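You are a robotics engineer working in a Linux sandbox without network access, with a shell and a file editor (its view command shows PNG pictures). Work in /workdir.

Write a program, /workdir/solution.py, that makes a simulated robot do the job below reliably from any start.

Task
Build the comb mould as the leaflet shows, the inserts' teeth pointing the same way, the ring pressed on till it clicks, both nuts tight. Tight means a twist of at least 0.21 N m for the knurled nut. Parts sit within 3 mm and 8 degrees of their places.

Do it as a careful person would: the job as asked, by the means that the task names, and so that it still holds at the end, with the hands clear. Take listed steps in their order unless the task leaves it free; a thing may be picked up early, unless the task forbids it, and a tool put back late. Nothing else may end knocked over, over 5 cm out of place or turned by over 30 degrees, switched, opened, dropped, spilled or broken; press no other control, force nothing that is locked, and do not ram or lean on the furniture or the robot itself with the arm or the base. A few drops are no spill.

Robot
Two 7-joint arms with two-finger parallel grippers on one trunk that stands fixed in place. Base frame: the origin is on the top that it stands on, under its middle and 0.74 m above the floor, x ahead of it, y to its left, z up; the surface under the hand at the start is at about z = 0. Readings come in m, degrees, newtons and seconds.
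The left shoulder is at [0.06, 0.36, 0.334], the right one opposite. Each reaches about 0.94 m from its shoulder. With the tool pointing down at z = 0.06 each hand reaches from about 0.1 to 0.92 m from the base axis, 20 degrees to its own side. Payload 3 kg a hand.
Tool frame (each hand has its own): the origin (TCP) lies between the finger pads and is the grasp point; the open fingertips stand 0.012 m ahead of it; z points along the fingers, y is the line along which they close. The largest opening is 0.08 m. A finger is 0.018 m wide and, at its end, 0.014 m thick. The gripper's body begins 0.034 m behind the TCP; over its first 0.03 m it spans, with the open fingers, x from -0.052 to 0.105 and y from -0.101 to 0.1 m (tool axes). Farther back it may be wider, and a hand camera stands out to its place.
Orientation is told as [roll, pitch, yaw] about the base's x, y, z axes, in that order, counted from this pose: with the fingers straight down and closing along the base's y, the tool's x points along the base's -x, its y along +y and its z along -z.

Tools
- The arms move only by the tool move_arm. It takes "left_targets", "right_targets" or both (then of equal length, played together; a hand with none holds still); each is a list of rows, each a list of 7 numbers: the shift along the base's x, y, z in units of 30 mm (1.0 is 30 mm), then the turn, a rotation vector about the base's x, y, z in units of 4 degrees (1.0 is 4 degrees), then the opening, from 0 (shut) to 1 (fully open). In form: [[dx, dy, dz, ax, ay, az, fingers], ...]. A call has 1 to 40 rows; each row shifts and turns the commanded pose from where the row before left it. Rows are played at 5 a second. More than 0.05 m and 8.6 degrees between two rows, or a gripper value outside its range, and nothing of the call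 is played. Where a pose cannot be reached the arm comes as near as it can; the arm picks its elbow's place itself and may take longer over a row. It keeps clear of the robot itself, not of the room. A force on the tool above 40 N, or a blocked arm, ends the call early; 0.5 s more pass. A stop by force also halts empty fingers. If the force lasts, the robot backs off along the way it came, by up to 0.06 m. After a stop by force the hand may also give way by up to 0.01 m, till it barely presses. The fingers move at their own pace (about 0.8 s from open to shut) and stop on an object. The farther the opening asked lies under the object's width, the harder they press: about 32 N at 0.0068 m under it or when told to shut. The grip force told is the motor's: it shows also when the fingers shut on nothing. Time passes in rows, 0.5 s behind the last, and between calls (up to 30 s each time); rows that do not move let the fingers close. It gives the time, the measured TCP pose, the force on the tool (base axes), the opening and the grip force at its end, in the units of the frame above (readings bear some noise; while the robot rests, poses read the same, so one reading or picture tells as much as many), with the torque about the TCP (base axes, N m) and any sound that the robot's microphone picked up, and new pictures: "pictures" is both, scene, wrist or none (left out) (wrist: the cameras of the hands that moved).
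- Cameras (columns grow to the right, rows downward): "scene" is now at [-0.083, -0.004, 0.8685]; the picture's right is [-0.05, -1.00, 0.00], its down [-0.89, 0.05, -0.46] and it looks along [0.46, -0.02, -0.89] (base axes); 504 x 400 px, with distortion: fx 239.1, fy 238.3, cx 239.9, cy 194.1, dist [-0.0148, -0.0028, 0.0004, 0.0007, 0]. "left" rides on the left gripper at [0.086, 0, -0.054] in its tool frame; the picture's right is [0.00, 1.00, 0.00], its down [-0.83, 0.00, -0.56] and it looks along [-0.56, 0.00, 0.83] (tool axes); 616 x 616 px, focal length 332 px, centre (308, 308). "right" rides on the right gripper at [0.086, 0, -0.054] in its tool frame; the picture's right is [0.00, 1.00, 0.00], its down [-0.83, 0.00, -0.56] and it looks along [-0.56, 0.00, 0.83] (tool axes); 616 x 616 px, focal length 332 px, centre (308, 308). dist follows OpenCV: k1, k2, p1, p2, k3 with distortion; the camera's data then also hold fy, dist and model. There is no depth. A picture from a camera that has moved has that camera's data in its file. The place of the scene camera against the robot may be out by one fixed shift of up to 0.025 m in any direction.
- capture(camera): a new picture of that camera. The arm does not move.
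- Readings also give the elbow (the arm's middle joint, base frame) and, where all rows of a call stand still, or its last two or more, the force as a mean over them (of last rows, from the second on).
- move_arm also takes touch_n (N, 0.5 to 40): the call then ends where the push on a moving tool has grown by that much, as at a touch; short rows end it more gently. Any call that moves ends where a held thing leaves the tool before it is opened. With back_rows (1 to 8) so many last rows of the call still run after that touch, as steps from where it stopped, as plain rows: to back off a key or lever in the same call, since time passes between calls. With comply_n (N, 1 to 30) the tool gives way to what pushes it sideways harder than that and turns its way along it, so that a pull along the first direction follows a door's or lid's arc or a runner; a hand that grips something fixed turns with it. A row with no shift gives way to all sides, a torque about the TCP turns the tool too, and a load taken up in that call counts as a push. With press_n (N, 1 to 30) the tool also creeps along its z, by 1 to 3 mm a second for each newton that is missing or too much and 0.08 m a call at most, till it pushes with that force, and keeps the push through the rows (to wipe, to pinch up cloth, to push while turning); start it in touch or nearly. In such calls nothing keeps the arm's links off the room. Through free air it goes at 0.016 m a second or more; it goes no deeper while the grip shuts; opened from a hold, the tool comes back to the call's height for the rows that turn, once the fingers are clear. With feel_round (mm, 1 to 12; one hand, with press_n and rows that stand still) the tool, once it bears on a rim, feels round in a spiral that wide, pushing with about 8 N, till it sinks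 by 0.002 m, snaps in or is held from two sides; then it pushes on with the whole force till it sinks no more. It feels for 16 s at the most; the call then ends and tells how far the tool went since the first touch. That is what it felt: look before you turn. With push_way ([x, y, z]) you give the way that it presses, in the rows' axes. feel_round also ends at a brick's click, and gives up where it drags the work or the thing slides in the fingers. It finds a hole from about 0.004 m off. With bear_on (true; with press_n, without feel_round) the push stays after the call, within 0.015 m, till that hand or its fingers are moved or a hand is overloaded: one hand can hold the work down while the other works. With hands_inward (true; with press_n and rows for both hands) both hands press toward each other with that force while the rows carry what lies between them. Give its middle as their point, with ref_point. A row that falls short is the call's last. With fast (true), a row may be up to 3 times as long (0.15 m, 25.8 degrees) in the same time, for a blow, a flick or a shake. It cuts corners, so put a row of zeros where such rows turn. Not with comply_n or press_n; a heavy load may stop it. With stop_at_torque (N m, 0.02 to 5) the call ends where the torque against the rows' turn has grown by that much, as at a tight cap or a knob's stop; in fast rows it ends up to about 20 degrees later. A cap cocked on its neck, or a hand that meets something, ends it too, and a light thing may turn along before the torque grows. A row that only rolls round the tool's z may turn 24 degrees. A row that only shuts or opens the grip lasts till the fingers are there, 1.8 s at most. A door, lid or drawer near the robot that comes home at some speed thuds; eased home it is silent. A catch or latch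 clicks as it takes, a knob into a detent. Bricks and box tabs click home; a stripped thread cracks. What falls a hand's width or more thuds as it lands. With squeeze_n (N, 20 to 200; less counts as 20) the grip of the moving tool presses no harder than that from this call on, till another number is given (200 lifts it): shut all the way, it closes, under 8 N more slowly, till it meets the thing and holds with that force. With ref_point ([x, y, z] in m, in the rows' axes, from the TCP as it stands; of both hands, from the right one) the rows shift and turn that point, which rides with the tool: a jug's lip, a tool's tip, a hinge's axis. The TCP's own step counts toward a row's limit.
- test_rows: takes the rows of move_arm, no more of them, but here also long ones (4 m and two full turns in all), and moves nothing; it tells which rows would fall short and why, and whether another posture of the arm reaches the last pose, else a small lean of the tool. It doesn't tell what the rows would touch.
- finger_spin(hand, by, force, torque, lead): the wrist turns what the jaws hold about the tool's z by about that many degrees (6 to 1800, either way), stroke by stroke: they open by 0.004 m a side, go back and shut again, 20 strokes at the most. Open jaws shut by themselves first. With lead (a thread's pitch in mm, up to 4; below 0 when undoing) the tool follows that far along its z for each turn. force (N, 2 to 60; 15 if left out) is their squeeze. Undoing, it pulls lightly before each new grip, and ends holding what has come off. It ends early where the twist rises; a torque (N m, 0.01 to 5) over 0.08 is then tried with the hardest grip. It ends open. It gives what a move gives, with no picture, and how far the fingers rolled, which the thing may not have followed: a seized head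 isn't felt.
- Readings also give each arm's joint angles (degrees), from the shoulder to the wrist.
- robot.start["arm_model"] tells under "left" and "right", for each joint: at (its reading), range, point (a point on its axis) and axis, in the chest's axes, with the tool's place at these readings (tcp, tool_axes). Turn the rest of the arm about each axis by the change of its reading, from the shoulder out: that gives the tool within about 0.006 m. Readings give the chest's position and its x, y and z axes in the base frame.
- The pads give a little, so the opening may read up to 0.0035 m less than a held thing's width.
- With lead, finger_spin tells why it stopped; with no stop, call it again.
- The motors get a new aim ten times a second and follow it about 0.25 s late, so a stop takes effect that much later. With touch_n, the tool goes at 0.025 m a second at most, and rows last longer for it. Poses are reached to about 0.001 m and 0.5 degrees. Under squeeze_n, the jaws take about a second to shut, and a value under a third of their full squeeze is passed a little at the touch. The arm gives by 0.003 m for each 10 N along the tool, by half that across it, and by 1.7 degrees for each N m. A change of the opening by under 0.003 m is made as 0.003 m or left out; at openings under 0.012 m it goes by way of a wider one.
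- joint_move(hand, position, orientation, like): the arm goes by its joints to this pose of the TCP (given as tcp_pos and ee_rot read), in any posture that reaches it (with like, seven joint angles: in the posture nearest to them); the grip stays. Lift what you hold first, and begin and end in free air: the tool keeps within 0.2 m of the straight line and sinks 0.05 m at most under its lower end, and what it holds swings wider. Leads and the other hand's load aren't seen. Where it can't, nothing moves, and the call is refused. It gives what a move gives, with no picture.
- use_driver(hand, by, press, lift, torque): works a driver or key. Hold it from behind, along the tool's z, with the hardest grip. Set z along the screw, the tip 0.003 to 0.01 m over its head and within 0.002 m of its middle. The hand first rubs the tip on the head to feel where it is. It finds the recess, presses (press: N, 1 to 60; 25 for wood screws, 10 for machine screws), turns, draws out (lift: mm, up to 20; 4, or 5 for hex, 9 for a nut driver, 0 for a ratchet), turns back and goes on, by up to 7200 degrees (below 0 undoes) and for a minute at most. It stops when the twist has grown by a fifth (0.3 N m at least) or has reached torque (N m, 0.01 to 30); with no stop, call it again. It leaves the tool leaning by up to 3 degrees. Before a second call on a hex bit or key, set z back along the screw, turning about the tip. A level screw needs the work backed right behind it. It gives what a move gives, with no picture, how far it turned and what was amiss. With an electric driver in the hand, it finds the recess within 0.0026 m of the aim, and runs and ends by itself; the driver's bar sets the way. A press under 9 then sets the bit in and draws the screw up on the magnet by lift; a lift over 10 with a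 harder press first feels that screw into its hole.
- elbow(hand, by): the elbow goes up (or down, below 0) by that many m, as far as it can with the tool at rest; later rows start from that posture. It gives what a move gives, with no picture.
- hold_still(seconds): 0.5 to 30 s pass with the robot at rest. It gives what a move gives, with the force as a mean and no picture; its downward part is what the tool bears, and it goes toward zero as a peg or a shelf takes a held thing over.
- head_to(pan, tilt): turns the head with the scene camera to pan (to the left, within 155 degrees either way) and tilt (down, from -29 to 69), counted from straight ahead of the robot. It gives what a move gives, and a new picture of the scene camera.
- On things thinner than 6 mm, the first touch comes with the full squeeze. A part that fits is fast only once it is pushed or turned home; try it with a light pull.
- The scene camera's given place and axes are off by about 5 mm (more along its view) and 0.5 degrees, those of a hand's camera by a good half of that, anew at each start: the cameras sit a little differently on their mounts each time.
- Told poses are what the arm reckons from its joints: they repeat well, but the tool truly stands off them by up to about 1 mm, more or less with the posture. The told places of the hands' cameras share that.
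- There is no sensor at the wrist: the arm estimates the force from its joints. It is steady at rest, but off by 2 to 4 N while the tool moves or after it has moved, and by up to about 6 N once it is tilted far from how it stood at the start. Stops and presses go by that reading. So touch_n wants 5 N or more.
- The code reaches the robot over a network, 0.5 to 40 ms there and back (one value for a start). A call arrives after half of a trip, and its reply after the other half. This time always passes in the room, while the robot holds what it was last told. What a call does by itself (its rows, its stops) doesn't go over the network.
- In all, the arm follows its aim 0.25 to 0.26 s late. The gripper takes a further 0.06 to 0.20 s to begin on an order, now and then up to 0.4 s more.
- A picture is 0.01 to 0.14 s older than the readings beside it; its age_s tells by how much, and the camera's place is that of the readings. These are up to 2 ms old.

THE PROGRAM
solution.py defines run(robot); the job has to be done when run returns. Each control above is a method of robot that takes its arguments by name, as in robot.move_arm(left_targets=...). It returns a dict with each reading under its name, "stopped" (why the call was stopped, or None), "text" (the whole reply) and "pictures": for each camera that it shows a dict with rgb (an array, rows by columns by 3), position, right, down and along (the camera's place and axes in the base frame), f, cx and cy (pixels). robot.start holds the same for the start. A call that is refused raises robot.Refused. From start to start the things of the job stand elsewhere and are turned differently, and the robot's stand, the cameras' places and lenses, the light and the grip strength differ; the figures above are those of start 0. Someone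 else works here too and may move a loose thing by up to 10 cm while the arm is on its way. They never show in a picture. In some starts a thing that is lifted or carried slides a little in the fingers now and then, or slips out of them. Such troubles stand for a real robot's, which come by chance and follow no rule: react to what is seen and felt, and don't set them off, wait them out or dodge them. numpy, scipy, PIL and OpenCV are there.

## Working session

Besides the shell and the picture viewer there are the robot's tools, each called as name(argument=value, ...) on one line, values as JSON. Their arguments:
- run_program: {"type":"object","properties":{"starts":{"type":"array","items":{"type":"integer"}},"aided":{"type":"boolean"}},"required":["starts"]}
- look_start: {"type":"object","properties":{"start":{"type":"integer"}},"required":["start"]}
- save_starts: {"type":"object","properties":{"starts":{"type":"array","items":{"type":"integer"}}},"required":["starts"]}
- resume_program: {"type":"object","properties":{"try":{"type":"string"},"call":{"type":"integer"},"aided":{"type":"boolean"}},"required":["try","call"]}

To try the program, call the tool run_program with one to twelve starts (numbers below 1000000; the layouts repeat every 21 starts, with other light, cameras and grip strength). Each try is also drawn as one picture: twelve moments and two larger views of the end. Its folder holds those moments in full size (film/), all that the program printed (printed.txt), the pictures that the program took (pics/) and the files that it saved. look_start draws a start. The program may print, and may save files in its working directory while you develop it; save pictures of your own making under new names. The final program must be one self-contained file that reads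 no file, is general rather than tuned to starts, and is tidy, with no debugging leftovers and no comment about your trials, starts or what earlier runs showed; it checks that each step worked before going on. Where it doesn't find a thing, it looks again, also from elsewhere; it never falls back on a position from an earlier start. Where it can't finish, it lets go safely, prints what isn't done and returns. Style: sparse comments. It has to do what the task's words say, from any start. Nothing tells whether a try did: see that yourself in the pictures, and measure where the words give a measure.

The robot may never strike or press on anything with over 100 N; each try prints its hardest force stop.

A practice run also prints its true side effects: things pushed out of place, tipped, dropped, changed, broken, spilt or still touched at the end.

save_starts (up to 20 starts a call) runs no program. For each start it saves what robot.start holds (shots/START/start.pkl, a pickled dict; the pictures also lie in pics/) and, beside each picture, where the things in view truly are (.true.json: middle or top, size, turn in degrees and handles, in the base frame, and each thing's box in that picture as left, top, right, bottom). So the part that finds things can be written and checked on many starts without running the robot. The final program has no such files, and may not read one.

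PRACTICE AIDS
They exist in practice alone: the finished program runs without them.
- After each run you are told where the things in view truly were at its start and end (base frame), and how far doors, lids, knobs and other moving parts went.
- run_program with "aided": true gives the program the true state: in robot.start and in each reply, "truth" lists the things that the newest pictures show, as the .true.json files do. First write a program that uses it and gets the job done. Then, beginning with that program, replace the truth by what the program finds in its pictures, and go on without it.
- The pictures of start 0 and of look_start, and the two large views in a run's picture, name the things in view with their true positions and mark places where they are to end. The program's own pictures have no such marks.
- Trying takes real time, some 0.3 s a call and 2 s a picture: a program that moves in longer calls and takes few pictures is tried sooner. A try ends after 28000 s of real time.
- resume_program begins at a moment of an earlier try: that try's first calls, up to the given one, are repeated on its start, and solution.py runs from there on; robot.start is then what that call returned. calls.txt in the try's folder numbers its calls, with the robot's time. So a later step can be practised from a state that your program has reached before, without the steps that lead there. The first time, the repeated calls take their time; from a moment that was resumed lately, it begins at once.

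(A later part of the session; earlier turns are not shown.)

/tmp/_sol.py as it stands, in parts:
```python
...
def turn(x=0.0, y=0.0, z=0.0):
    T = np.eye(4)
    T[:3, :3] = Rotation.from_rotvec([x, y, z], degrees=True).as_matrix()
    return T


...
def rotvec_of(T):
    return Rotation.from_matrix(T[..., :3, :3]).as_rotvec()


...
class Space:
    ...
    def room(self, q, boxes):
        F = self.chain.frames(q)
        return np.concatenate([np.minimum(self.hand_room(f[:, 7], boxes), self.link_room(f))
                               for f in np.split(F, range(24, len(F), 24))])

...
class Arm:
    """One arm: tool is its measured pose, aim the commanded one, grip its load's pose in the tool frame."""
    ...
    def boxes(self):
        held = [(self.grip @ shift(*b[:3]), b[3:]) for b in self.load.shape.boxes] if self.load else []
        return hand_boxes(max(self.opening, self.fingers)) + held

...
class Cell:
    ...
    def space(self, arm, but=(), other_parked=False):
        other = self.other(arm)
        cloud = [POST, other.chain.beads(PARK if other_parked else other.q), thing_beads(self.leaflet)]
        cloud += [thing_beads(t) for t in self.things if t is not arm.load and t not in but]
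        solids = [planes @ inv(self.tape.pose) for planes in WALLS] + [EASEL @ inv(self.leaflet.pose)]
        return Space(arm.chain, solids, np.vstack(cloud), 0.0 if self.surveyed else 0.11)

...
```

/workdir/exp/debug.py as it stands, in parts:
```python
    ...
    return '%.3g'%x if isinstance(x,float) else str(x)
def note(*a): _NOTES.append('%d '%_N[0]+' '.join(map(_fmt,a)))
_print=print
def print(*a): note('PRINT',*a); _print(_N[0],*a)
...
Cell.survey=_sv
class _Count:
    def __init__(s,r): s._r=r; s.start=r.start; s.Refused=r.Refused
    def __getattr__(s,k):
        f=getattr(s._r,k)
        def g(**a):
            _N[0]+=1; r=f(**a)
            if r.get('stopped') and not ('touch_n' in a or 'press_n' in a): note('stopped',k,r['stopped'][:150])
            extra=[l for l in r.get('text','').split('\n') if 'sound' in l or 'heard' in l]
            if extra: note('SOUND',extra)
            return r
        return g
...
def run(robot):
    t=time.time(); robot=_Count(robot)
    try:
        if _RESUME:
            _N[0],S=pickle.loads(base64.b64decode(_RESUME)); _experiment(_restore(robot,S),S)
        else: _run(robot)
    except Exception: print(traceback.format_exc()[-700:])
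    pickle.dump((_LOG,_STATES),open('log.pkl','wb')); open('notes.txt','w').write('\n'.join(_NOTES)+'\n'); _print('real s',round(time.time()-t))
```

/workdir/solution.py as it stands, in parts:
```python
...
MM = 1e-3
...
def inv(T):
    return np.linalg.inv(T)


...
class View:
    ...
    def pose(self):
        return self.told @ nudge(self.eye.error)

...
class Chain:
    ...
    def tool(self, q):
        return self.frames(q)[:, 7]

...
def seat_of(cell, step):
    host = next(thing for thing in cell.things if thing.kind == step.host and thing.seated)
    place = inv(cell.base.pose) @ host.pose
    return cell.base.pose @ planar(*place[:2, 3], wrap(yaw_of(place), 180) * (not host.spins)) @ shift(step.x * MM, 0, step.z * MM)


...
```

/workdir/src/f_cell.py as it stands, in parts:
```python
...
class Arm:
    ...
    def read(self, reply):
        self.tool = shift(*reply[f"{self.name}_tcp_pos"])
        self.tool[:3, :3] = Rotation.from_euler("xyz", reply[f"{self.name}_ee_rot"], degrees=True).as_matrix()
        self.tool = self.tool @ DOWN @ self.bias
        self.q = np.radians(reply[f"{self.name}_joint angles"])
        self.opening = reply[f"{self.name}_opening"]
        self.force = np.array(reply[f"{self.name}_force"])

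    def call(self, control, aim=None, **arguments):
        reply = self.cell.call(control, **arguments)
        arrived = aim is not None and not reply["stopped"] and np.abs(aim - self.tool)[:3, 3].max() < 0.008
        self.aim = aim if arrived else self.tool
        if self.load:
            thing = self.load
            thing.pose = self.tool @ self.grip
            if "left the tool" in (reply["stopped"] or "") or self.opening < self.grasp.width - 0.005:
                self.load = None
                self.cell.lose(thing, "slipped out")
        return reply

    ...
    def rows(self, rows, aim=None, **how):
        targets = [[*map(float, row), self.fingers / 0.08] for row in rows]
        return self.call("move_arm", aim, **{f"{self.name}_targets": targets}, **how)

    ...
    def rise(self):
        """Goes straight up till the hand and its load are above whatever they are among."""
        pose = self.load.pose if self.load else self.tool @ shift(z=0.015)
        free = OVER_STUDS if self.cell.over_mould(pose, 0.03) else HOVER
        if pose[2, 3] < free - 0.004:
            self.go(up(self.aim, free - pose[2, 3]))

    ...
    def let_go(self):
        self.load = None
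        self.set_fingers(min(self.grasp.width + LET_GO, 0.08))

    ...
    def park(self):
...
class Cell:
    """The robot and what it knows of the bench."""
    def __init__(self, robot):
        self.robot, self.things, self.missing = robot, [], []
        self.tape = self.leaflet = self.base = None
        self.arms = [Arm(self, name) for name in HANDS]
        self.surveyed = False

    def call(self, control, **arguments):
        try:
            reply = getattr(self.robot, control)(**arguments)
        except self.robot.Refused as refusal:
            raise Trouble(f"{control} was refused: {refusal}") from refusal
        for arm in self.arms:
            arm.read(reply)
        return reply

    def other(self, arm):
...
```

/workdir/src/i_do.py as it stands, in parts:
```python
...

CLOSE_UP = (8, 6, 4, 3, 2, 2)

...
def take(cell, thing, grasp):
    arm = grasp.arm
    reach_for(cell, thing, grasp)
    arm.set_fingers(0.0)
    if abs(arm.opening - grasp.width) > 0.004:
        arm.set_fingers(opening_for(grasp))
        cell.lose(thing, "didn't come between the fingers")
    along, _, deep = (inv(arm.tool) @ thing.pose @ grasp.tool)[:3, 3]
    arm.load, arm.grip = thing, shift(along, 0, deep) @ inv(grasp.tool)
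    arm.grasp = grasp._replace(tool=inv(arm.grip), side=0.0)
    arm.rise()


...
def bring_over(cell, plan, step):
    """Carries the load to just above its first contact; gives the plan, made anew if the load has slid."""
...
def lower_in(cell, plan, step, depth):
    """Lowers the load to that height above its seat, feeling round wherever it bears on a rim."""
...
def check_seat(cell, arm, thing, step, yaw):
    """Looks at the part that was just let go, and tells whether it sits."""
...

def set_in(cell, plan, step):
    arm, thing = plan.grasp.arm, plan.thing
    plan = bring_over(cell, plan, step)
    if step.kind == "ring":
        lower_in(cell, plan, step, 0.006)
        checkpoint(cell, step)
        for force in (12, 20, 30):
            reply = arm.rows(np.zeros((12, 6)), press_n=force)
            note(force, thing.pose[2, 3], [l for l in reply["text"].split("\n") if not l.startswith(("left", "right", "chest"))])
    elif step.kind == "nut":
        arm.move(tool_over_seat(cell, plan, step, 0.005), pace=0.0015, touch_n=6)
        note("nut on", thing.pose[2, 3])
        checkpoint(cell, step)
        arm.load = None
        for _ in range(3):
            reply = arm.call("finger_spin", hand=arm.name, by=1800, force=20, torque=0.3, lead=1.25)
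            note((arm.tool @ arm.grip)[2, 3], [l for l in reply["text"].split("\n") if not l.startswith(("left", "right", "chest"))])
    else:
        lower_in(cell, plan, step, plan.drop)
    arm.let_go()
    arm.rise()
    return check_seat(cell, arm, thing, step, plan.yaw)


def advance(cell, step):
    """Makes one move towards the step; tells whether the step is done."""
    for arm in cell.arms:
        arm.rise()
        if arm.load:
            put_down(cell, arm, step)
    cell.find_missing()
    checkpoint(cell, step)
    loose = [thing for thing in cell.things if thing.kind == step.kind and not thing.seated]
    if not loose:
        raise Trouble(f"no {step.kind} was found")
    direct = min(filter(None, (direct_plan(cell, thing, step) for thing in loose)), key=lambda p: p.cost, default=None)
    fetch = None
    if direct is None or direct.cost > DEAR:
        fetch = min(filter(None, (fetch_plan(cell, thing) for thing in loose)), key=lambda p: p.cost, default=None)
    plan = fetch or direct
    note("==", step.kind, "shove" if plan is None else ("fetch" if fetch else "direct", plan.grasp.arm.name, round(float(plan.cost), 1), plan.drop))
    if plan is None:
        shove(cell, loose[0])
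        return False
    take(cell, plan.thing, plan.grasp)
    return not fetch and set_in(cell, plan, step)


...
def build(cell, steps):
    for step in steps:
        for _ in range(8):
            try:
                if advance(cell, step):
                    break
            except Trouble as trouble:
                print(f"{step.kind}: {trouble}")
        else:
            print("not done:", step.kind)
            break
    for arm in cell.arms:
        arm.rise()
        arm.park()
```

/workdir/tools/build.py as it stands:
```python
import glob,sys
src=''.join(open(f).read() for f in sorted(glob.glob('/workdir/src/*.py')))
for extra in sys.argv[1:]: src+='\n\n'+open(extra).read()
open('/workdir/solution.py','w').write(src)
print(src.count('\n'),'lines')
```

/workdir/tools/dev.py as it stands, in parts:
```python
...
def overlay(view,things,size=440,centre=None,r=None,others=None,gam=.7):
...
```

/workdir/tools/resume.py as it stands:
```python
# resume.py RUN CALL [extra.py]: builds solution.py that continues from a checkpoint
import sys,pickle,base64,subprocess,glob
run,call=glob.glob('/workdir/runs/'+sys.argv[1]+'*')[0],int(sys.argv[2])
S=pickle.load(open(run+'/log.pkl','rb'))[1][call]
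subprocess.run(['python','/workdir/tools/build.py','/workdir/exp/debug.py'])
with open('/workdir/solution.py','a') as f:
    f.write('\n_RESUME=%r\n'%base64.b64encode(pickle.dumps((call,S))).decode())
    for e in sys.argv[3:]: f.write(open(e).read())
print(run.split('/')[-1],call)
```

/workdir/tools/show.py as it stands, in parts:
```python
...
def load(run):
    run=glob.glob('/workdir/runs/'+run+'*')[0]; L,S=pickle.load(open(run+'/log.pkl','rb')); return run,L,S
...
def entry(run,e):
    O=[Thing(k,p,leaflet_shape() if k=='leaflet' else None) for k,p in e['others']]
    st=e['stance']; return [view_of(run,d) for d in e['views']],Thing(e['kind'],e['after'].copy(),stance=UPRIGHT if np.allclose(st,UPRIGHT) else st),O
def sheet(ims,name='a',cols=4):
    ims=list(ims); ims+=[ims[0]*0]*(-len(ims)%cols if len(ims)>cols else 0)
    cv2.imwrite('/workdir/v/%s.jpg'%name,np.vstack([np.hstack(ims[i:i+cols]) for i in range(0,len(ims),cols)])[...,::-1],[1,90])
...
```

View /workdir/runs/015_start4/film.png

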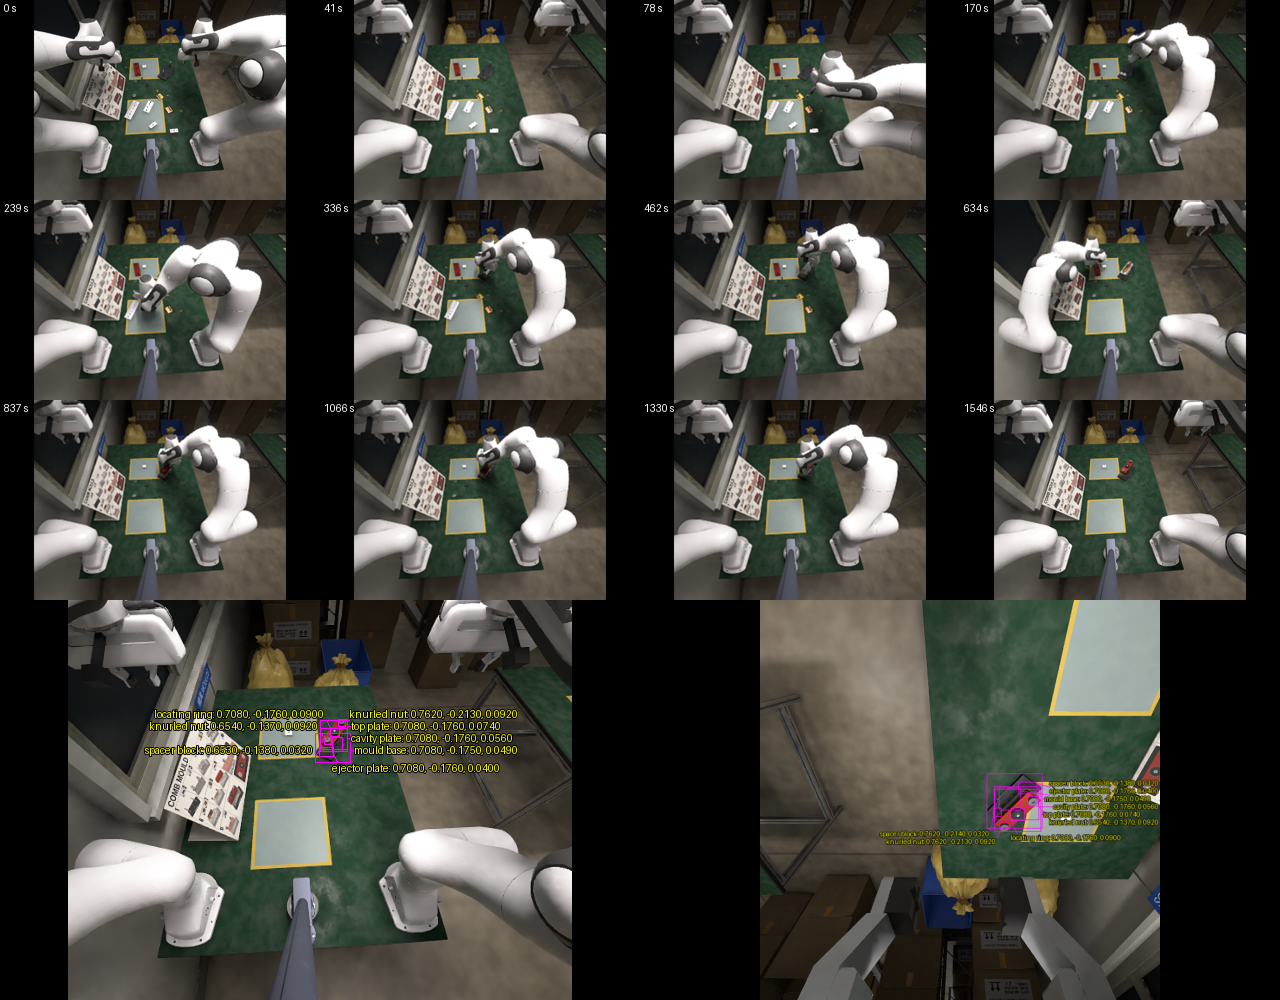

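```bash
cd /workdir
grep -n -B3 -A3 "stopped\|SOUND" runs/014_start4/notes.txt | cut -c1-140 | head -80; grep "grip.*\[" runs/014_start4/notes.txt | cut -c1-100; grep -v "capture\|hold_still" runs/014_start4/calls.txt | awk '$1>=150 && $1<=215' | tr '\n' ';'
```

```text
23-130 checkpoint ejector
24-130 == ejector ('direct', 'right', 2.1, np.float64(0.0))
25-138 see ejector 0.83 [345.5   6.1   0.4]
26:143 stopped joint_move stopped (right hand): the held thing left the tool; the commanded pose is now the measured one
27-143 PRINT ejector: the ejector slipped out
28-150 checkpoint ejector
29-150 == ejector ('direct', 'right', 2.4, np.float64(0.0))
30-158 see ejector 0.79 [358.6  11.3   0.2]
31:163 stopped joint_move stopped (right hand): the held thing left the tool; the commanded pose is now the measured one
32:163 SOUND ['heard: thud']
33-163 PRINT ejector: the ejector slipped out
34-172 checkpoint ejector
35-172 == ejector ('direct', 'right', 2.1, np.float64(0.0))
--
139-521 checkpoint top
140-521 == top ('direct', 'right', 2.1, np.float64(0.0))
141-529 see top 0.90 [411.2 -66.9   0.6]
142:534 stopped joint_move stopped (right hand): the held thing left the tool; the commanded pose is now the measured one
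143-534 PRINT top: the top slipped out
144-544 checkpoint top
145-544 == top ('direct', 'right', 1.9, np.float64(0.0))
--
265-853 == ring ('fetch', 'right', 0.5, None)
266-859 see ring 0.75 [490.4 -26.1   0.3]
267-863 PRINT not done: ring
268:864 stopped joint_move stopped (right hand): the held thing left the tool; the commanded pose is now the measured one
269:864 PRINT sture)["stopped"]
270-              ~~~~~~~~~~^^^^^^^^^
271-  File "solution.py", line 933, in swing
272-    return self.call("joint_move", pose @ self.bias, hand=self.name, position=pose[:3, 3].tolist(),
192 grip 0.77 [-0.5  4.   0. ] (-0.5 -0.0 4.0|0.2 0.1 0.1) (-0.2 -0.0 0.4|0.1 -0.1 0.0)
516 grip 0.91 [0. 5. 0.] (-0.1 0.1 5.0|0.1 0.0 0.0) (0.1 0.2 0.5|0.0 0.0 -0.1)
621 grip 0.55 [-7.5  4.  -7.5] (-7.9 -0.1 4.2|-0.0 -6.8 0.0) (-0.3 -0.4 0.1|-0.2 -0.1 0.1)
674 grip 0.51 [ -7.5   8.  -10. ] (-8.0 -0.1 8.2|-0.0 -8.6 0.0) (-0.2 -0.1 -0.3|-0.2 0.1 -0.1)
728 grip 0.50 [ -8.    5.  -12.5] (-7.8 0.0 4.7|0.0 -10.2 0.0) (0.3 0.2 -0.0|0.0 -0.1 0.1)
151 225.1 s joint_move;152 226.8 s move_arm;153 229.4 s joint_move;156 231.3 s joint_move;159 233.8 s move_arm;160 236.2 s move_arm;161 237.7 s move_arm;162 239.0 s move_arm;163 243.2 s joint_move;164 246.3 s joint_move;165 249.7 s joint_move;168 254.1 s joint_move;169 255.8 s move_arm;170 258.6 s joint_move;173 261.5 s move_arm;174 263.4 s joint_move;177 265.3 s joint_move;180 267.8 s move_arm;181 270.1 s move_arm;182 271.5 s move_arm;183 272.8 s move_arm;184 274.4 s joint_move;187 277.6 s joint_move;190 280.0 s joint_move;193 286.3 s joint_move;196 289.5 s joint_move;199 292.2 s joint_move;202 294.4 s move_arm;203 296.5 s move_arm;206 298.8 s move_arm;207 300.7 s move_arm;208 302.4 s move_arm;209 304.5 s move_arm;212 306.4 s joint_move;215 309.0 s joint_move;
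```

```bash
cd /workdir && grep -A1 "slipped out" runs/014_start4/notes.txt | head -0; grep "see ejector\|see top" runs/014_start4/notes.txt; cat tools/t_plan.py tools/fake.py; cat runs/010_start12/printed.txt | cut -c1-150 | grep -i "slip\|left the" | head
```

```text
138 see ejector 0.83 [345.5   6.1   0.4]
158 see ejector 0.79 [358.6  11.3   0.2]
179 see ejector 0.86 [716.1 -34.6   0.5]
509 see top 0.93 [761.2 107.5  -0.5]
529 see top 0.90 [411.2 -66.9   0.6]
551 see top 0.92 [423.4 -64.    0.5]
from fake import *
def setup(s):
    r=Fake(s); c=Cell(r); V=[View(r.start['pictures'][a.name],a.eye,a.mount) for a in c.arms]
    for v in V: v.eye.sight([v])
    c.find_room(c.scene_view(),V); c.things=true_things(truth(s)); c.surveyed=True; c.face_base()
    return c
def name(g): return '%s t%d s%d'%(g.arm.name[0],np.degrees(np.arcsin(g.tool[2,0])),g.side*1e3)
if __name__=='__main__':
  for s in map(int,sys.argv[1:]):
    c=setup(s); out='';t0=time.time()
    for step in STEPS:
        T=[t for t in c.things if t.kind==step.kind and not t.seated]; seat=seat_of(c,step)
        if not T: th=Thing(step.kind,seat); c.things.append(th); th.seated=True; continue
        th=T[0]; t1=time.time()
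        p=direct_plan(c,th,step)
        if not p or p.cost>DEAR:
            f=fetch_plan(c,th)
            out+=' [%s %s'%(step.kind[:4],th.pose[:2,3])+(' (%.1f)'%p.cost if p else '')
            if not f:
                try: g,w=shove_plan(c,th); out+=' SHOVE %s %s'%(name(g),w); th.pose=shift(*w)@th.pose; f=fetch_plan(c,th)
                except Trouble: pass
            if f:
                out+=' %s %.1f'%(name(f.grasp),f.cost); g=f.grasp._replace(side=0)
                th.pose=resting_place(c,th,g,step); out+=' -> %s'%th.pose[:2,3]
                p=direct_plan(c,th,step)
            else: out+=' NOFETCH'; p=None
            out+=']'
        if p: out+=' %s:%s%.1f'%(step.kind[:4],p.grasp.arm.name[0],p.cost)+('d%d'%(p.drop*1e3) if p.drop else '')
        else: out+=' NONE'
        if time.time()-t1>6: out+='(%ds)'%(time.time()-t1)
        th.pose=seat; th.seated=True
    print(s,out,round(time.time()-t0),flush=True)
# kinematic stand-in for the robot (planning tests only)
from dev import *
class Fake:
    class Refused(Exception): pass
    def __init__(s,n):
        s.start=pickle.load(open(f'/workdir/shots/{n}/start.pkl','rb')); s.r=dict(s.start); s.r['stopped']=None; s.n=0
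    def joint_move(s,hand,position,orientation,like):
        s.r[hand+'_tcp_pos']=position; s.r[hand+'_ee_rot']=orientation; s.r[hand+'_joint angles']=like; s.n+=1; return s.r
    def hold_still(s,**k): return s.r
    def move_arm(s,**k): return s.r
    def capture(s,camera): return s.start
<run_path>.Trouble: stopped (left hand): the held thing left the tool; the commanded pose is now the measured one
```

```bash
cd /workdir && python - <<'E'
def sub(f,a,b):
    s=open(f).read(); assert a in s,(f,a); open(f,'w').write(s.replace(a,b))
s=open('src/i_do.py').read()
a=s.index('def set_in'); b=s.index('def advance')
s=s[:a]+'''def press_ring(cell, arm):
    """Pushes the ring down, harder each time, till it is heard to click."""
    for force in (14, 22, 30):
        if not cell.clicks:
            arm.rows(np.zeros((12, 6)), press_n=force)
            note("press", force, arm.tool[2, 3] * 1e3, cell.clicks)
    return bool(cell.clicks)


def run_down(cell, arm, step):
    """Spins the nut down its stud till it takes the twist; tells whether it does so on its seat."""
    arm.load = None
    for _ in range(6):
        reply = arm.call("finger_spin", hand=arm.name, by=1800, force=20, torque=TWIST, lead=PITCH)
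        height = (arm.tool @ arm.grip)[2, 3] - seat_of(cell, step)[2, 3]
        note("spun", height * 1e3, reply["fingers rolled"], reply["stopped"])
        if "torque asked for" in (reply["stopped"] or ""):
            return height < 2 * MM
    return False


def set_in(cell, plan, step):
    arm, thing = plan.grasp.arm, plan.thing
    plan = bring_over(cell, plan, step)
    cell.clicks = 0
    lower_in(cell, plan, step, {"ring": 0.003, "nut": 0.007}.get(step.kind, plan.drop))
    fast = press_ring(cell, arm) if step.kind == "ring" else run_down(cell, arm, step) if step.kind == "nut" else True
    arm.let_go()
    arm.rise()
    if not fast:
        print("NOT FAST", step.kind)
    return check_seat(cell, arm, thing, step, plan.yaw)


'''+s[b:]
s=s.replace('for _ in range(8):','for _ in range(10):').replace('CLOSE_UP = (8','TWIST, PITCH = 0.3, 1.25\nCLOSE_UP = (8')
a=s.index('''    for arm in cell.arms:
        arm.rise()
        arm.park()''')
s=s[:a]+'''    for arm in cell.arms * 2:
        try:
            arm.rise()
            arm.park()
        except Trouble as trouble:
            print(trouble)
'''
open('src/i_do.py','w').write(s)
sub('src/f_cell.py','''        for arm in self.arms:
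            arm.read(reply)
        return reply''','''        for arm in self.arms:
            arm.read(reply)
        self.clicks += any(sound in str(reply.get("heard")) for sound in ("snap", "click"))
        return reply''')
sub('src/f_cell.py','self.surveyed = False','self.surveyed, self.clicks = False, 0')
sub('src/f_cell.py','''                self.load = None
                self.cell.lose''','''                self.load = None
                note("SLIP at", thing.pose[:3, 3] * 1e3, "in base", (inv(self.cell.base.pose) @ thing.pose)[:3, 3] * 1e3, reply["time_s"])
                self.cell.lose''')
sub('src/i_do.py','''    arm.grasp = grasp._replace(tool=inv(arm.grip), side=0.0)
''','''    arm.grasp = grasp._replace(tool=inv(arm.grip), side=0.0)
    note("held", round(arm.opening * 1e3, 1))
''')
sub('exp/debug.py',"def note(*a): _NOTES.append('%d '%_N[0]","_T=[0]\ndef note(*a): _NOTES.append('%d %.0fs '%(_N[0],_T[0])")
sub('exp/debug.py',"_N[0]+=1; r=f(**a)","_N[0]+=1; r=f(**a); _T[0]=r.get('time_s',_T[0])")
sub('exp/debug.py',"    pickle.dump((_LOG","    _print('done',[t.kind[:3] for t in _CELL[0].things if not t.seated],[t.kind for t in _CELL[0].missing])\n    pickle.dump((_LOG")
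sub('exp/debug.py',"class _Count:","_CELL=[None]; _init=Cell.__init__\ndef _in(self,r): _CELL[0]=self; _init(self,r)\nCell.__init__=_in\nclass _Count:")
E
python tools/build.py exp/debug.py; python -c "import ast;ast.parse(open('solution.py').read())"
```

```text
1702 lines
```

run_program(starts=[0,1,3,5])

```text
start 0: the program ran to its end; ended at 485 s after 381 calls; force stops 0; side effects: none; picture: runs/016_start0/film.png
truly, at the start (base frame, m): mould base middle [0.519, 0.04, 0.049], turned -178.0 degrees; ejector plate middle [0.407, -0.223, 0.024], turned -178.0 degrees; spacer block middle [0.211, -0.082, 0.016], turned -74.0 degrees; return spring middle [0.52, -0.074, 0.011], turned 135.0 degrees; spacer block middle [0.109, 0.061, 0.016], turned 150.0 degrees; cavity plate middle [0.302, 0.121, 0.008], turned -180.0 degrees; brass comb insert middle [0.303, -0.28, 0.007], turned -52.0 degrees; copper comb insert middle [0.143, 0.202, 0.007], turned -67.0 degrees; guide bush middle [0.782, -0.06, 0.007], turned 174.0 degrees; top plate middle [0.74, 0.259, 0.01], turned 100.0 degrees; sprue bush middle [0.625, -0.064, 0.012], turned 4.0 degrees; locating ring middle [0.858, -0.048, 0.006], turned 21.0 degrees; knurled nut middle [0.819, 0.053, 0.008], turned 150.0 degrees; knurled nut middle [0.41, -0.114, 0.008], turned -156.0 degrees; leaflet middle [0.432, 0.293, 0.133], turned 1.0 degrees; bush stand middle [0.745, 0.035, 0.007], turned 0.0 degrees
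truly, at the end (base frame, m): mould base middle [0.519, 0.04, 0.049], turned -178.0 degrees; ejector plate middle [0.519, 0.04, 0.04], turned -178.0 degrees; spacer block middle [0.453, 0.037, 0.032], turned 2.0 degrees; spacer block middle [0.585, 0.042, 0.032], turned -178.0 degrees; cavity plate middle [0.519, 0.04, 0.056], turned -178.0 degrees; brass comb insert middle [0.494, 0.039, 0.065], turned 2.0 degrees; copper comb insert middle [0.143, 0.202, 0.007], turned -67.0 degrees; guide bush middle [0.782, -0.06, 0.007], turned 174.0 degrees; guide bush middle [0.355, 0.015, 0.007], turned -70.0 degrees; top plate middle [0.74, 0.259, 0.01], turned 100.0 degrees; sprue bush middle [0.625, -0.064, 0.012], turned 4.0 degrees; locating ring middle [0.858, -0.048, 0.006], turned 21.0 degrees; knurled nut middle [0.819, 0.053, 0.008], turned 150.0 degrees; knurled nut middle [0.41, -0.114, 0.008], turned -156.0 degrees
140 ejector: the ejector isn't where it was
370 copper: joint_move was refused: it found no way there; nothing moved
371 copper: joint_move was refused: it found no way there; nothing moved
372 copper: joint_move was refused: it found no way there; nothing moved
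373 copper: joint_move was refused: it found no way there; nothing moved
374 copper: joint_move was refused: it found no way there; nothing moved
375 copper: joint_move was refused: it found no way there; nothing moved
376 copper: joint_move was refused: it found no way there; nothing moved
377 copper: joint_move was refused: it found no way there; nothing moved
378 copper: joint_move was refused: it found no way there; nothing moved
379 copper: joint_move was refused: it found no way there; nothing moved
379 not done: copper
done ['top', 'cop', 'sta', 'rin', 'nut', 'nut', 'bus', 'bus', 'spr'] []
real s 300

start 1: the program ran to its end; ended at 712 s after 587 calls; force stops 0; side effects: cm sprue is still touched; picture: runs/016_start1/film.png
truly, at the start (base frame, m): mould base middle [0.493, 0.016, 0.049], turned -91.0 degrees; ejector plate middle [0.197, -0.231, 0.024], turned -110.0 degrees; spacer block middle [0.171, 0.084, 0.016], turned 0.0 degrees; return spring middle [0.603, -0.048, 0.011], turned -18.0 degrees; spacer block middle [0.381, -0.09, 0.016], turned -105.0 degrees; return spring middle [0.625, 0.069, 0.011], turned -111.0 degrees; cavity plate middle [0.315, 0.012, 0.008], turned -14.0 degrees; brass comb insert middle [0.506, -0.211, 0.007], turned -122.0 degrees; copper comb insert middle [0.249, -0.131, 0.007], turned 174.0 degrees; guide bush middle [0.635, 0.118, 0.007], turned 82.0 degrees; guide bush middle [0.477, 0.194, 0.007], turned 87.0 degrees; top plate middle [0.815, 0.302, 0.01], turned 39.0 degrees; sprue bush middle [0.85, 0.003, 0.012], turned -11.0 degrees; locating ring middle [0.841, 0.099, 0.006], turned 152.0 degrees; knurled nut middle [0.712, 0.037, 0.008], turned -25.0 degrees; knurled nut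 middle [0.753, -0.073, 0.008], turned 35.0 degrees
truly, at the end (base frame, m): mould base middle [0.493, 0.016, 0.049], turned -91.0 degrees; ejector plate middle [0.493, 0.016, 0.04], turned -92.0 degrees; spacer block middle [0.491, -0.05, 0.032], turned -91.0 degrees; spacer block middle [0.495, 0.082, 0.032], turned 88.0 degrees; cavity plate middle [0.493, 0.016, 0.056], turned -91.0 degrees; top plate middle [0.493, 0.016, 0.074], turned 89.0 degrees; sprue bush middle [0.357, 0.283, 0.589], turned -175.0 degrees; locating ring middle [0.841, 0.099, 0.006], turned 152.0 degrees; knurled nut middle [0.712, 0.037, 0.008], turned -25.0 degrees; knurled nut middle [0.753, -0.073, 0.008], turned 35.0 degrees
306 brass: the brass slipped out
440 bush: the bush slipped out
578 sprue: joint_move was refused: it found no way there; nothing moved
579 sprue: joint_move was refused: it found no way there; nothing moved
580 sprue: joint_move was refused: it found no way there; nothing moved
581 sprue: joint_move was refused: it found no way there; nothing moved
582 sprue: joint_move was refused: it found no way there; nothing moved
583 sprue: joint_move was refused: it found no way there; nothing moved
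584 sprue: joint_move was refused: it found no way there; nothing moved
585 sprue: joint_move was refused: it found no way there; nothing moved
586 sprue: joint_move was refused: it found no way there; nothing moved
586 not done: sprue
done ['sta', 'rin', 'nut', 'nut', 'spr'] []
real s 423

start 3: the program ran to its end; ended at 1318 s after 690 calls; force stops 0; side effects: none; picture: runs/016_start3/film.png
truly, at the start (base frame, m): mould base middle [0.525, 0.013, 0.049], turned 172.0 degrees; ejector plate middle [0.159, -0.091, 0.024], turned 94.0 degrees; spacer block middle [0.499, 0.145, 0.016], turned 108.0 degrees; return spring middle [0.285, -0.218, 0.011], turned -163.0 degrees; spacer block middle [0.328, 0.01, 0.016], turned -122.0 degrees; return spring middle [0.518, -0.092, 0.011], turned 45.0 degrees; cavity plate middle [0.273, 0.141, 0.008], turned 12.0 degrees; brass comb insert middle [0.449, -0.153, 0.007], turned -93.0 degrees; copper comb insert middle [0.075, 0.088, 0.007], turned -17.0 degrees; guide bush middle [0.445, -0.085, 0.007], turned -85.0 degrees; guide bush middle [0.784, -0.044, 0.007], turned -95.0 degrees; top plate middle [0.798, 0.279, 0.01], turned 136.0 degrees; sprue bush middle [0.389, 0.004, 0.012], turned -15.0 degrees; locating ring middle [0.84, -0.179, 0.006], turned 73.0 degrees; knurled nut middle [0.678, 0.118, 0.008], turned -162.0 degrees; knurled nut middle [0.673, -0.134, 0.008], turned -27.0 degrees
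truly, at the end (base frame, m): mould base middle [0.524, 0.012, 0.049], turned 172.0 degrees; ejector plate middle [0.524, 0.012, 0.04], turned 171.0 degrees; spacer block middle [0.589, 0.002, 0.032], turned -8.0 degrees; spacer block middle [0.459, 0.021, 0.032], turned -7.0 degrees; cavity plate middle [0.524, 0.012, 0.056], turned -8.0 degrees; guide bush middle [0.459, 0.021, 0.071], turned 174.0 degrees; top plate middle [0.525, 0.011, 0.074], turned 172.0 degrees; sprue bush middle [0.525, 0.011, 0.084], turned -37.0 degrees; locating ring middle [0.525, 0.011, 0.09], turned 33.0 degrees; knurled nut middle [0.59, 0.003, 0.092], turned 140.0 degrees; knurled nut middle [0.459, 0.021, 0.092], turned -39.0 degrees
639 NOT FAST nut
done ['sta'] []
real s 901

start 5: the program ran to its end; ended at 177 s after 114 calls; force stops 0; side effects: none; picture: runs/016_start5/film.png
truly, at the start (base frame, m): mould base middle [0.442, 0.053, 0.049], turned -8.0 degrees; ejector plate middle [0.256, -0.044, 0.024], turned 76.0 degrees; spacer block middle [0.337, -0.064, 0.016], turned -81.0 degrees; return spring middle [0.646, -0.058, 0.011], turned 98.0 degrees; spacer block middle [0.169, 0.228, 0.016], turned -171.0 degrees; return spring middle [0.399, -0.233, 0.011], turned 39.0 degrees; cavity plate middle [0.237, 0.083, 0.008], turned -12.0 degrees; brass comb insert middle [0.519, -0.07, 0.007], turned 174.0 degrees; copper comb insert middle [0.083, -0.101, 0.007], turned 23.0 degrees; guide bush middle [0.72, -0.124, 0.007], turned -86.0 degrees; guide bush middle [0.457, -0.141, 0.007], turned -125.0 degrees; top plate middle [0.802, 0.121, 0.01], turned 170.0 degrees; sprue bush middle [0.727, -0.057, 0.012], turned -72.0 degrees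; locating ring middle [0.581, -0.213, 0.006], turned 60.0 degrees; knurled nut middle [0.619, 0.134, 0.008], turned 101.0 degrees; knurled nut middle [0.597, -0.043, 0.008], turned 165.0 degrees
truly, at the end (base frame, m): mould base middle [0.442, 0.053, 0.049], turned -8.0 degrees; ejector plate middle [0.256, -0.044, 0.024], turned 76.0 degrees; spacer block middle [0.377, 0.061, 0.032], turned -8.0 degrees; return spring middle [0.646, -0.058, 0.011], turned 98.0 degrees; spacer block middle [0.169, 0.228, 0.016], turned -171.0 degrees; return spring middle [0.399, -0.233, 0.011], turned 39.0 degrees; cavity plate middle [0.237, 0.083, 0.008], turned -12.0 degrees; brass comb insert middle [0.519, -0.07, 0.007], turned 174.0 degrees; copper comb insert middle [0.083, -0.101, 0.007], turned 23.0 degrees; guide bush middle [0.72, -0.124, 0.007], turned -86.0 degrees; guide bush middle [0.457, -0.141, 0.007], turned -125.0 degrees; top plate middle [0.802, 0.121, 0.01], turned 170.0 degrees; sprue bush middle [0.727, -0.057, 0.012], turned -72.0 degrees; locating ring middle [0.581, -0.213, 0.006], turned 60.0 degrees; knurled nut middle [0.619, 0.134, 0.008], turned 101.0 degrees; knurled nut middle [0.597, -0.043, 0.008], turned 165.0 degrees
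103 spacer: joint_move was refused: it found no way there; nothing moved
104 spacer: joint_move was refused: it found no way there; nothing moved
105 spacer: joint_move was refused: it found no way there; nothing moved
106 spacer: joint_move was refused: it found no way there; nothing moved
107 spacer: joint_move was refused: it found no way there; nothing moved
108 spacer: joint_move was refused: it found no way there; nothing moved
109 spacer: joint_move was refused: it found no way there; nothing moved
110 spacer: joint_move was refused: it found no way there; nothing moved
111 spacer: joint_move was refused: it found no way there; nothing moved
112 spacer: joint_move was refused: it found no way there; nothing moved
112 not done: spacer
done ['top', 'cav', 'eje', 'spa', 'bra', 'cop', 'sta', 'rin', 'nut', 'nut', 'spr', 'spr', 'bus', 'bus', 'spr'] []
real s 146
```

```bash
cd /workdir
for s in 0 1 5; do echo == $s; grep -v "base 0\|host 0\|checkpoint\|refused" runs/016_start$s/notes.txt | tail -6 | cut -c1-150; grep "SLIP\|grip.*\[" runs/016_start$s/notes.txt | cut -c1-150; tail -12 runs/016_start$s/calls.txt | head -3; done; grep -B12 -A8 "NOT FAST" runs/016_start3/notes.txt | cut -c1-150;  grep "SLIP\|grip.*\[\|press\|spun" runs/016_start3/notes.txt | cut -c1-150
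```

```text
== 0
374 474s == copper ('fetch', 'right', 3.3, None)
375 474s == copper ('fetch', 'right', 3.3, None)
376 474s == copper ('fetch', 'right', 3.3, None)
377 474s == copper ('fetch', 'right', 3.3, None)
378 474s == copper ('fetch', 'right', 3.3, None)
379 474s PRINT not done: copper
244 325s grip 0.61 [ 1.   1.  -7.5] (1.5 0.0 0.5|0.0 -7.8 0.0) (-0.5 -0.5 -0.3|0.0 0.1 -0.1)
360 462.2 s capture
361 463.5 s joint_move
362 464.5 s hold_still
== 1
553 676s down [-0.3  0.1 -0. ] [ 0.7 -0.5  0. ]
566 687s SEAT 0.92 (0.2 -0.5 0.0|-0.2 -0.0 0.2)
566 687s == sprue ('fetch', 'left', 1.5, None)
573 696s see sprue 0.65 [850.9   1.7  -0.6]
576 700s held 20.5
586 702s PRINT not done: sprue
191 262s grip 0.58 [  2.   0. -10.] (2.8 0.1 -0.6|0.1 -9.8 0.0) (-0.1 -0.2 0.1|-0.1 -0.1 0.1)
306 392s SLIP at [ 506.5 -185.7   66.1] in base [200.5  18.9  66.3] 392
440 545s SLIP at [476.2 193.3  44.4] in base [-177.4  -20.8   44.5] 545
567 689.0 s move_arm
568 692.2 s joint_move
569 693.2 s hold_still
== 5
107 165s == spacer ('fetch', 'right', 2.9, None)
108 165s == spacer ('fetch', 'right', 2.9, None)
109 165s == spacer ('fetch', 'right', 2.9, None)
110 165s == spacer ('fetch', 'right', 2.9, None)
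111 165s == spacer ('fetch', 'right', 2.9, None)
112 165s PRINT not done: spacer
93 156.0 s hold_still
94 156.1 s capture
95 157.3 s joint_move
616 789s see nut 0.69 [ 673.3 -135.1    0.6]
619 793s held 28.8
627 802s base 0.84 (0.1 0.1 -0.6|0.0 0.0 0.0)
627 802s grip 0.59  (-0.4 -0.1 0.1|-0.0 0.4 -0.0) (0.0 -0.4 0.3|-0.0 -0.0 0.1)
631 805s base 0.85 (-0.1 0.0 0.0|0.0 0.0 0.0)
631 805s grip 0.59  (-0.4 -0.1 0.1|-0.1 0.6 0.0) (-0.4 0.0 0.0|-0.0 -0.1 0.1)
633 808s down [-0.1  0.2  7.6] [-0.2 -0.6  1.4]
634 873s spun 2.75 1.09e+03 None
635 937s spun -1.05 900 None
636 1007s spun 0.448 900 None
637 1072s stopped finger_spin the twist at the wrist rose to the torque asked for
637 1072s spun 2.85 620 the twist at the wrist rose to the torque asked for
639 1075s PRINT NOT FAST nut
650 1084s base 0.79 (-0.4 -0.9 0.1|0.0 0.0 -0.2)
650 1084s SEAT 0.63 (0.1 0.1 0.0|0.2 0.6 3.6)
650 1084s checkpoint nut
650 1084s == nut ('direct', 'right', 1.8, np.float64(0.0))
657 1092s see nut 0.67 [678.9 116.8   0.3]
660 1097s held 29.2
667 1103s base 0.91 (-0.2 0.3 -0.4|0.0 0.0 0.0)
667 1103s grip 0.57  (-0.5 -0.1 0.0|0.1 0.2 0.0) (0.2 -0.0 -0.1|0.1 0.2 -0.2)
223 319s grip 0.53 [  2.5   2.  -15. ] (2.8 0.0 1.9|0.0 -14.8 0.0) (0.2 0.1 0.1|0.0 -0.0 0.3)
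341 461s grip 0.88 [ 0.   7.  12.5] (0.1 0.0 7.0|0.1 12.4 -0.1) (0.6 -0.0 -0.3|-0.1 -0.1 0.3)
593 767s press 14 101 0
594 770s press 22 99.1 1
634 873s spun 2.75 1.09e+03 None
635 937s spun -1.05 900 None
636 1007s spun 0.448 900 None
637 1072s spun 2.85 620 the twist at the wrist rose to the torque asked for
674 1175s spun 2 1.06e+03 None
675 1241s spun 0.215 900 None
676 1305s spun -0.406 606 the twist at the wrist rose to the torque asked for
```

```bash
cd /workdir && grep checkpoint runs/016_start5/notes.txt | head -3; grep checkpoint runs/016_start1/notes.txt | tail -11 | head -3; tail -16 runs/016_start5/calls.txt | tr '\n' ';'; cat > exp/refuse.py <<'E'
_swing=Arm.swing
def _sw(self,q):
    try: return _swing(self,q)
    except Trouble as t:
        if 'refused' not in str(t): raise
        sp=self.cell.space(self); r=self.cell.robot
        print('from',np.degrees(self.q),self.tool[:3,3]*1e3,'to',np.degrees(q),self.chain.tool(q)[0][:3,3]*1e3)
        path=np.linspace(self.q,q,11); T=self.chain.tool(path)
        print('room',sp.room(path,self.boxes())*1e3); print('z',T[:,2,3]*1e3)
        for k in range(1,11):
            try: _swing(self,path[k]); print(k,'ok',np.degrees(self.q-path[k]))
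            except Trouble as t2:
                print(k,str(t2)[-50:])
                row=np.r_[(T[k][:3,3]-self.tool[:3,3])/.03,np.degrees(rotvec_of(T[k]@inv(self.tool)))/4,self.fingers/.08].tolist()
                print(r.test_rows(**{self.name+'_targets':[row]})['text'][:400])
        raise KeyError
Arm.swing=_sw
E
python tools/resume.py 016_start5 102 exp/refuse.py; cd tools; python show.py 016_start0 244:spring 2>&1 | tail -1; grep -A1 "grip.*\[" ../runs/016_start[013]/notes.txt | cut -c1-120; grep "^2[0-9][0-9].*==" ../runs/016_start0/notes.txt
```

```text
62 86s checkpoint spacer
100 160s checkpoint spacer
103 165s checkpoint spacer
254 330s checkpoint cavity
294 377s checkpoint brass
317 411s checkpoint brass
89 152.8 s move_arm;90 153.9 s hold_still;91 153.9 s capture;92 155.0 s joint_move;93 156.0 s hold_still;94 156.1 s capture;95 157.3 s joint_move;96 158.3 s hold_still;97 158.3 s capture;98 159.2 s joint_move;99 160.2 s hold_still;100 160.2 s capture;101 162.9 s move_arm;102 165.2 s joint_move;103 174.2 s joint_move;104 176.8 s joint_move;../runs/016_start0/notes.txt:244 325s grip 0.61 [ 1.   1.  -7.5] (1.5 0.0 0.5|0.0 -7.8 0.0) (-0.5 -0.5 -0.3|0.0 0.1 -0.1
../runs/016_start0/notes.txt-250 334s base 0.80 (-0.0 -0.2 0.6|0.0 0.0 -0.0)
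--
../runs/016_start1/notes.txt:191 262s grip 0.58 [  2.   0. -10.] (2.8 0.1 -0.6|0.1 -9.8 0.0) (-0.1 -0.2 0.1|-0.1 -0.1 0.
../runs/016_start1/notes.txt-197 266s base 0.85 (0.2 0.1 -0.2|0.0 0.0 0.1)
--
../runs/016_start3/notes.txt:223 319s grip 0.53 [  2.5   2.  -15. ] (2.8 0.0 1.9|0.0 -14.8 0.0) (0.2 0.1 0.1|0.0 -0.0 0.
../runs/016_start3/notes.txt-229 327s base 0.88 (0.8 0.2 0.3|0.0 0.0 0.0)
--
../runs/016_start3/notes.txt:341 461s grip 0.88 [ 0.   7.  12.5] (0.1 0.0 7.0|0.1 12.4 -0.1) (0.6 -0.0 -0.3|-0.1 -0.1 0.
../runs/016_start3/notes.txt-344 466s put down -0.646
226 304s == spring ('direct', 'right', 5.1, np.float64(0.018000000000000002))
269 354s == cavity ('fetch', 'right', 3.6, None)
290 383s == cavity ('direct', 'right', 1.1, np.float64(0.0))Traceback (most recent call last):
  File "/workdir/tools/resume.py", line 4, in <module>
    S=pickle.load(open(run+'/log.pkl','rb'))[1][call]
      ~~~~~~~~~~~~~~~~~~~~~~~~~~~~~~~~~~~~~~~~~^^^^^^
KeyError: 102
```

```bash
cd /workdir && python tools/resume.py 016_start5 100 exp/refuse.py; cd tools; python - <<'E'
from show import *
ims=[]
for r,c in (('016_start0',244),('016_start1',191),('016_start3',223),('016_start3',341)):
    run,L,S=load(r)
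    e=[e for e in L if e['call']==c and 'axes' in e['how']][-1]; V,t,O=entry(run,e); ims.append(overlay(V[0],[t],400,others=O,r=None if c==341 else 60))
sheet(ims)
E
```

```text
1702 lines
016_start5 100
```

resume_program(try="016_start5", call=100)

```text
start 5: the program ran to its end; ended at 170 s after 17 calls; force stops 0; side effects: none; picture: runs/017_start5/film.png
truly, at the start (base frame, m): mould base middle [0.442, 0.053, 0.049], turned -8.0 degrees; ejector plate middle [0.256, -0.044, 0.024], turned 76.0 degrees; spacer block middle [0.337, -0.064, 0.016], turned -81.0 degrees; return spring middle [0.646, -0.058, 0.011], turned 98.0 degrees; spacer block middle [0.169, 0.228, 0.016], turned -171.0 degrees; return spring middle [0.399, -0.233, 0.011], turned 39.0 degrees; cavity plate middle [0.237, 0.083, 0.008], turned -12.0 degrees; brass comb insert middle [0.519, -0.07, 0.007], turned 174.0 degrees; copper comb insert middle [0.083, -0.101, 0.007], turned 23.0 degrees; guide bush middle [0.72, -0.124, 0.007], turned -86.0 degrees; guide bush middle [0.457, -0.141, 0.007], turned -125.0 degrees; top plate middle [0.802, 0.121, 0.01], turned 170.0 degrees; sprue bush middle [0.727, -0.057, 0.012], turned -72.0 degrees; locating ring middle [0.581, -0.213, 0.006], turned 60.0 degrees; knurled nut middle [0.619, 0.134, 0.008], turned 101.0 degrees; knurled nut middle [0.597, -0.043, 0.008], turned 165.0 degrees
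truly, at the end (base frame, m): mould base middle [0.442, 0.053, 0.049], turned -8.0 degrees; ejector plate middle [0.256, -0.044, 0.024], turned 76.0 degrees; spacer block middle [0.377, 0.061, 0.032], turned -8.0 degrees; return spring middle [0.646, -0.058, 0.011], turned 98.0 degrees; spacer block middle [0.208, 0.304, 0.016], turned 169.0 degrees; cavity plate middle [0.237, 0.083, 0.008], turned -12.0 degrees; copper comb insert middle [0.083, -0.101, 0.007], turned 23.0 degrees; guide bush middle [0.72, -0.124, 0.007], turned -86.0 degrees; top plate middle [0.802, 0.121, 0.01], turned 170.0 degrees; sprue bush middle [0.727, -0.057, 0.012], turned -72.0 degrees; knurled nut middle [0.619, 0.134, 0.008], turned 101.0 degrees; knurled nut middle [0.597, -0.043, 0.008], turned 165.0 degrees; leaflet middle [0.466, 0.313, 0.133], turned 6.0 degrees
   0.   32.6  70.3] [174.4 229.9  73.7]
103 room [27.9 24.6 21.4 18.3 15.4 15.6 17.4 13.4  9.7  6.2  2.9]
103 z [111.8 107.8 103.8  99.9  96.   92.1  88.4  84.6  80.9  77.3  73.7]
104 1 ok [-0.  -0.  -0.1  0.   0.2 -0.2 -0.4]
105 2 ok [ 0.5  0.2 -0.5 -0.  -0.   0.1  0. ]
106 3 ok [ 0.5 -0.1 -0.6  0.1  0.1  0.  -0.1]
107 4 ok [ 0.7  0.1 -0.7 -0.3  0.4  0.4 -0.4]
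108 5 ok [ 0.9 -0.  -0.9 -0.2  0.6  0.2 -0.5]
109 6 ok [ 1.1 -0.  -1.1  0.1  0.8 -0.1 -0.7]
110 7  was refused: it found no way there; nothing moved
111 right hand would fall short: row 1 (row 1: the arm would meet the robot's body; short by 0.006 m and 2.0 degrees; no clear posture reaches the last pose from here; it does with the tool turned by [-13.0, 8.0, 0.0] degrees about the base axes)
112 8  was refused: it found no way there; nothing moved
113 right hand would fall short: row 1 (row 1: the arm would meet the robot's body; short by 0.014 m and 4.0 degrees; no clear posture reaches the last pose from here; it does with the tool turned by [-3.0, 15.0, 0.0] degrees about the base axes)
114 9  was refused: it found no way there; nothing moved
115 right hand would fall short: row 1 (row 1: the arm would meet the robot's body; short by 0.021 m and 6.0 degrees; no clear posture reaches the last pose from here; it does with the tool turned by [-3.0, 15.0, 0.0] degrees about the base axes)
116 10  was refused: it found no way there; nothing moved
117 right hand would fall short: row 1 (row 1: the arm would meet the robot's body; short by 0.028 m and 8.0 degrees; no clear posture reaches the last pose from here; it does with the tool turned by [9.0, 12.0, 0.0] degrees about the base axes)
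117 in build
    if advance(cell, step):
       ~~~~~~~^^^^^^^^^^^^
  File "solution.py", line 1593, in advance
    take(cell, plan.thing, plan.grasp)
    ~~~~^^^^^^^^^^^^^^^^^^^^^^^^^^^^^^
  File "solution.py", line 1401, in take
    reach_for(cell, thing, grasp)
    ~~~~~~~~~^^^^^^^^^^^^^^^^^^^^
  File "solution.py", line 1384, in reach_for
    views = glances(cell, arm, up(planned @ local, rise), [(-0.06, 0, 0.04)])
  File "solution.py", line 1373, in glances
    arm.travel(posture)
    ~~~~~~~~~~^^^^^^^^^
  File "solution.py", line 943, in travel
    stopped = self.swing(posture)["stopped"]
              ~~~~~~~~~~^^^^^^^^^
  File "solution.py", line 1720, in _sw
    raise KeyError
KeyError

done ['top', 'cav', 'eje', 'spa', 'bra', 'cop', 'sta', 'rin', 'nut', 'nut', 'spr', 'spr', 'bus', 'bus', 'spr'] []
real s 4
```

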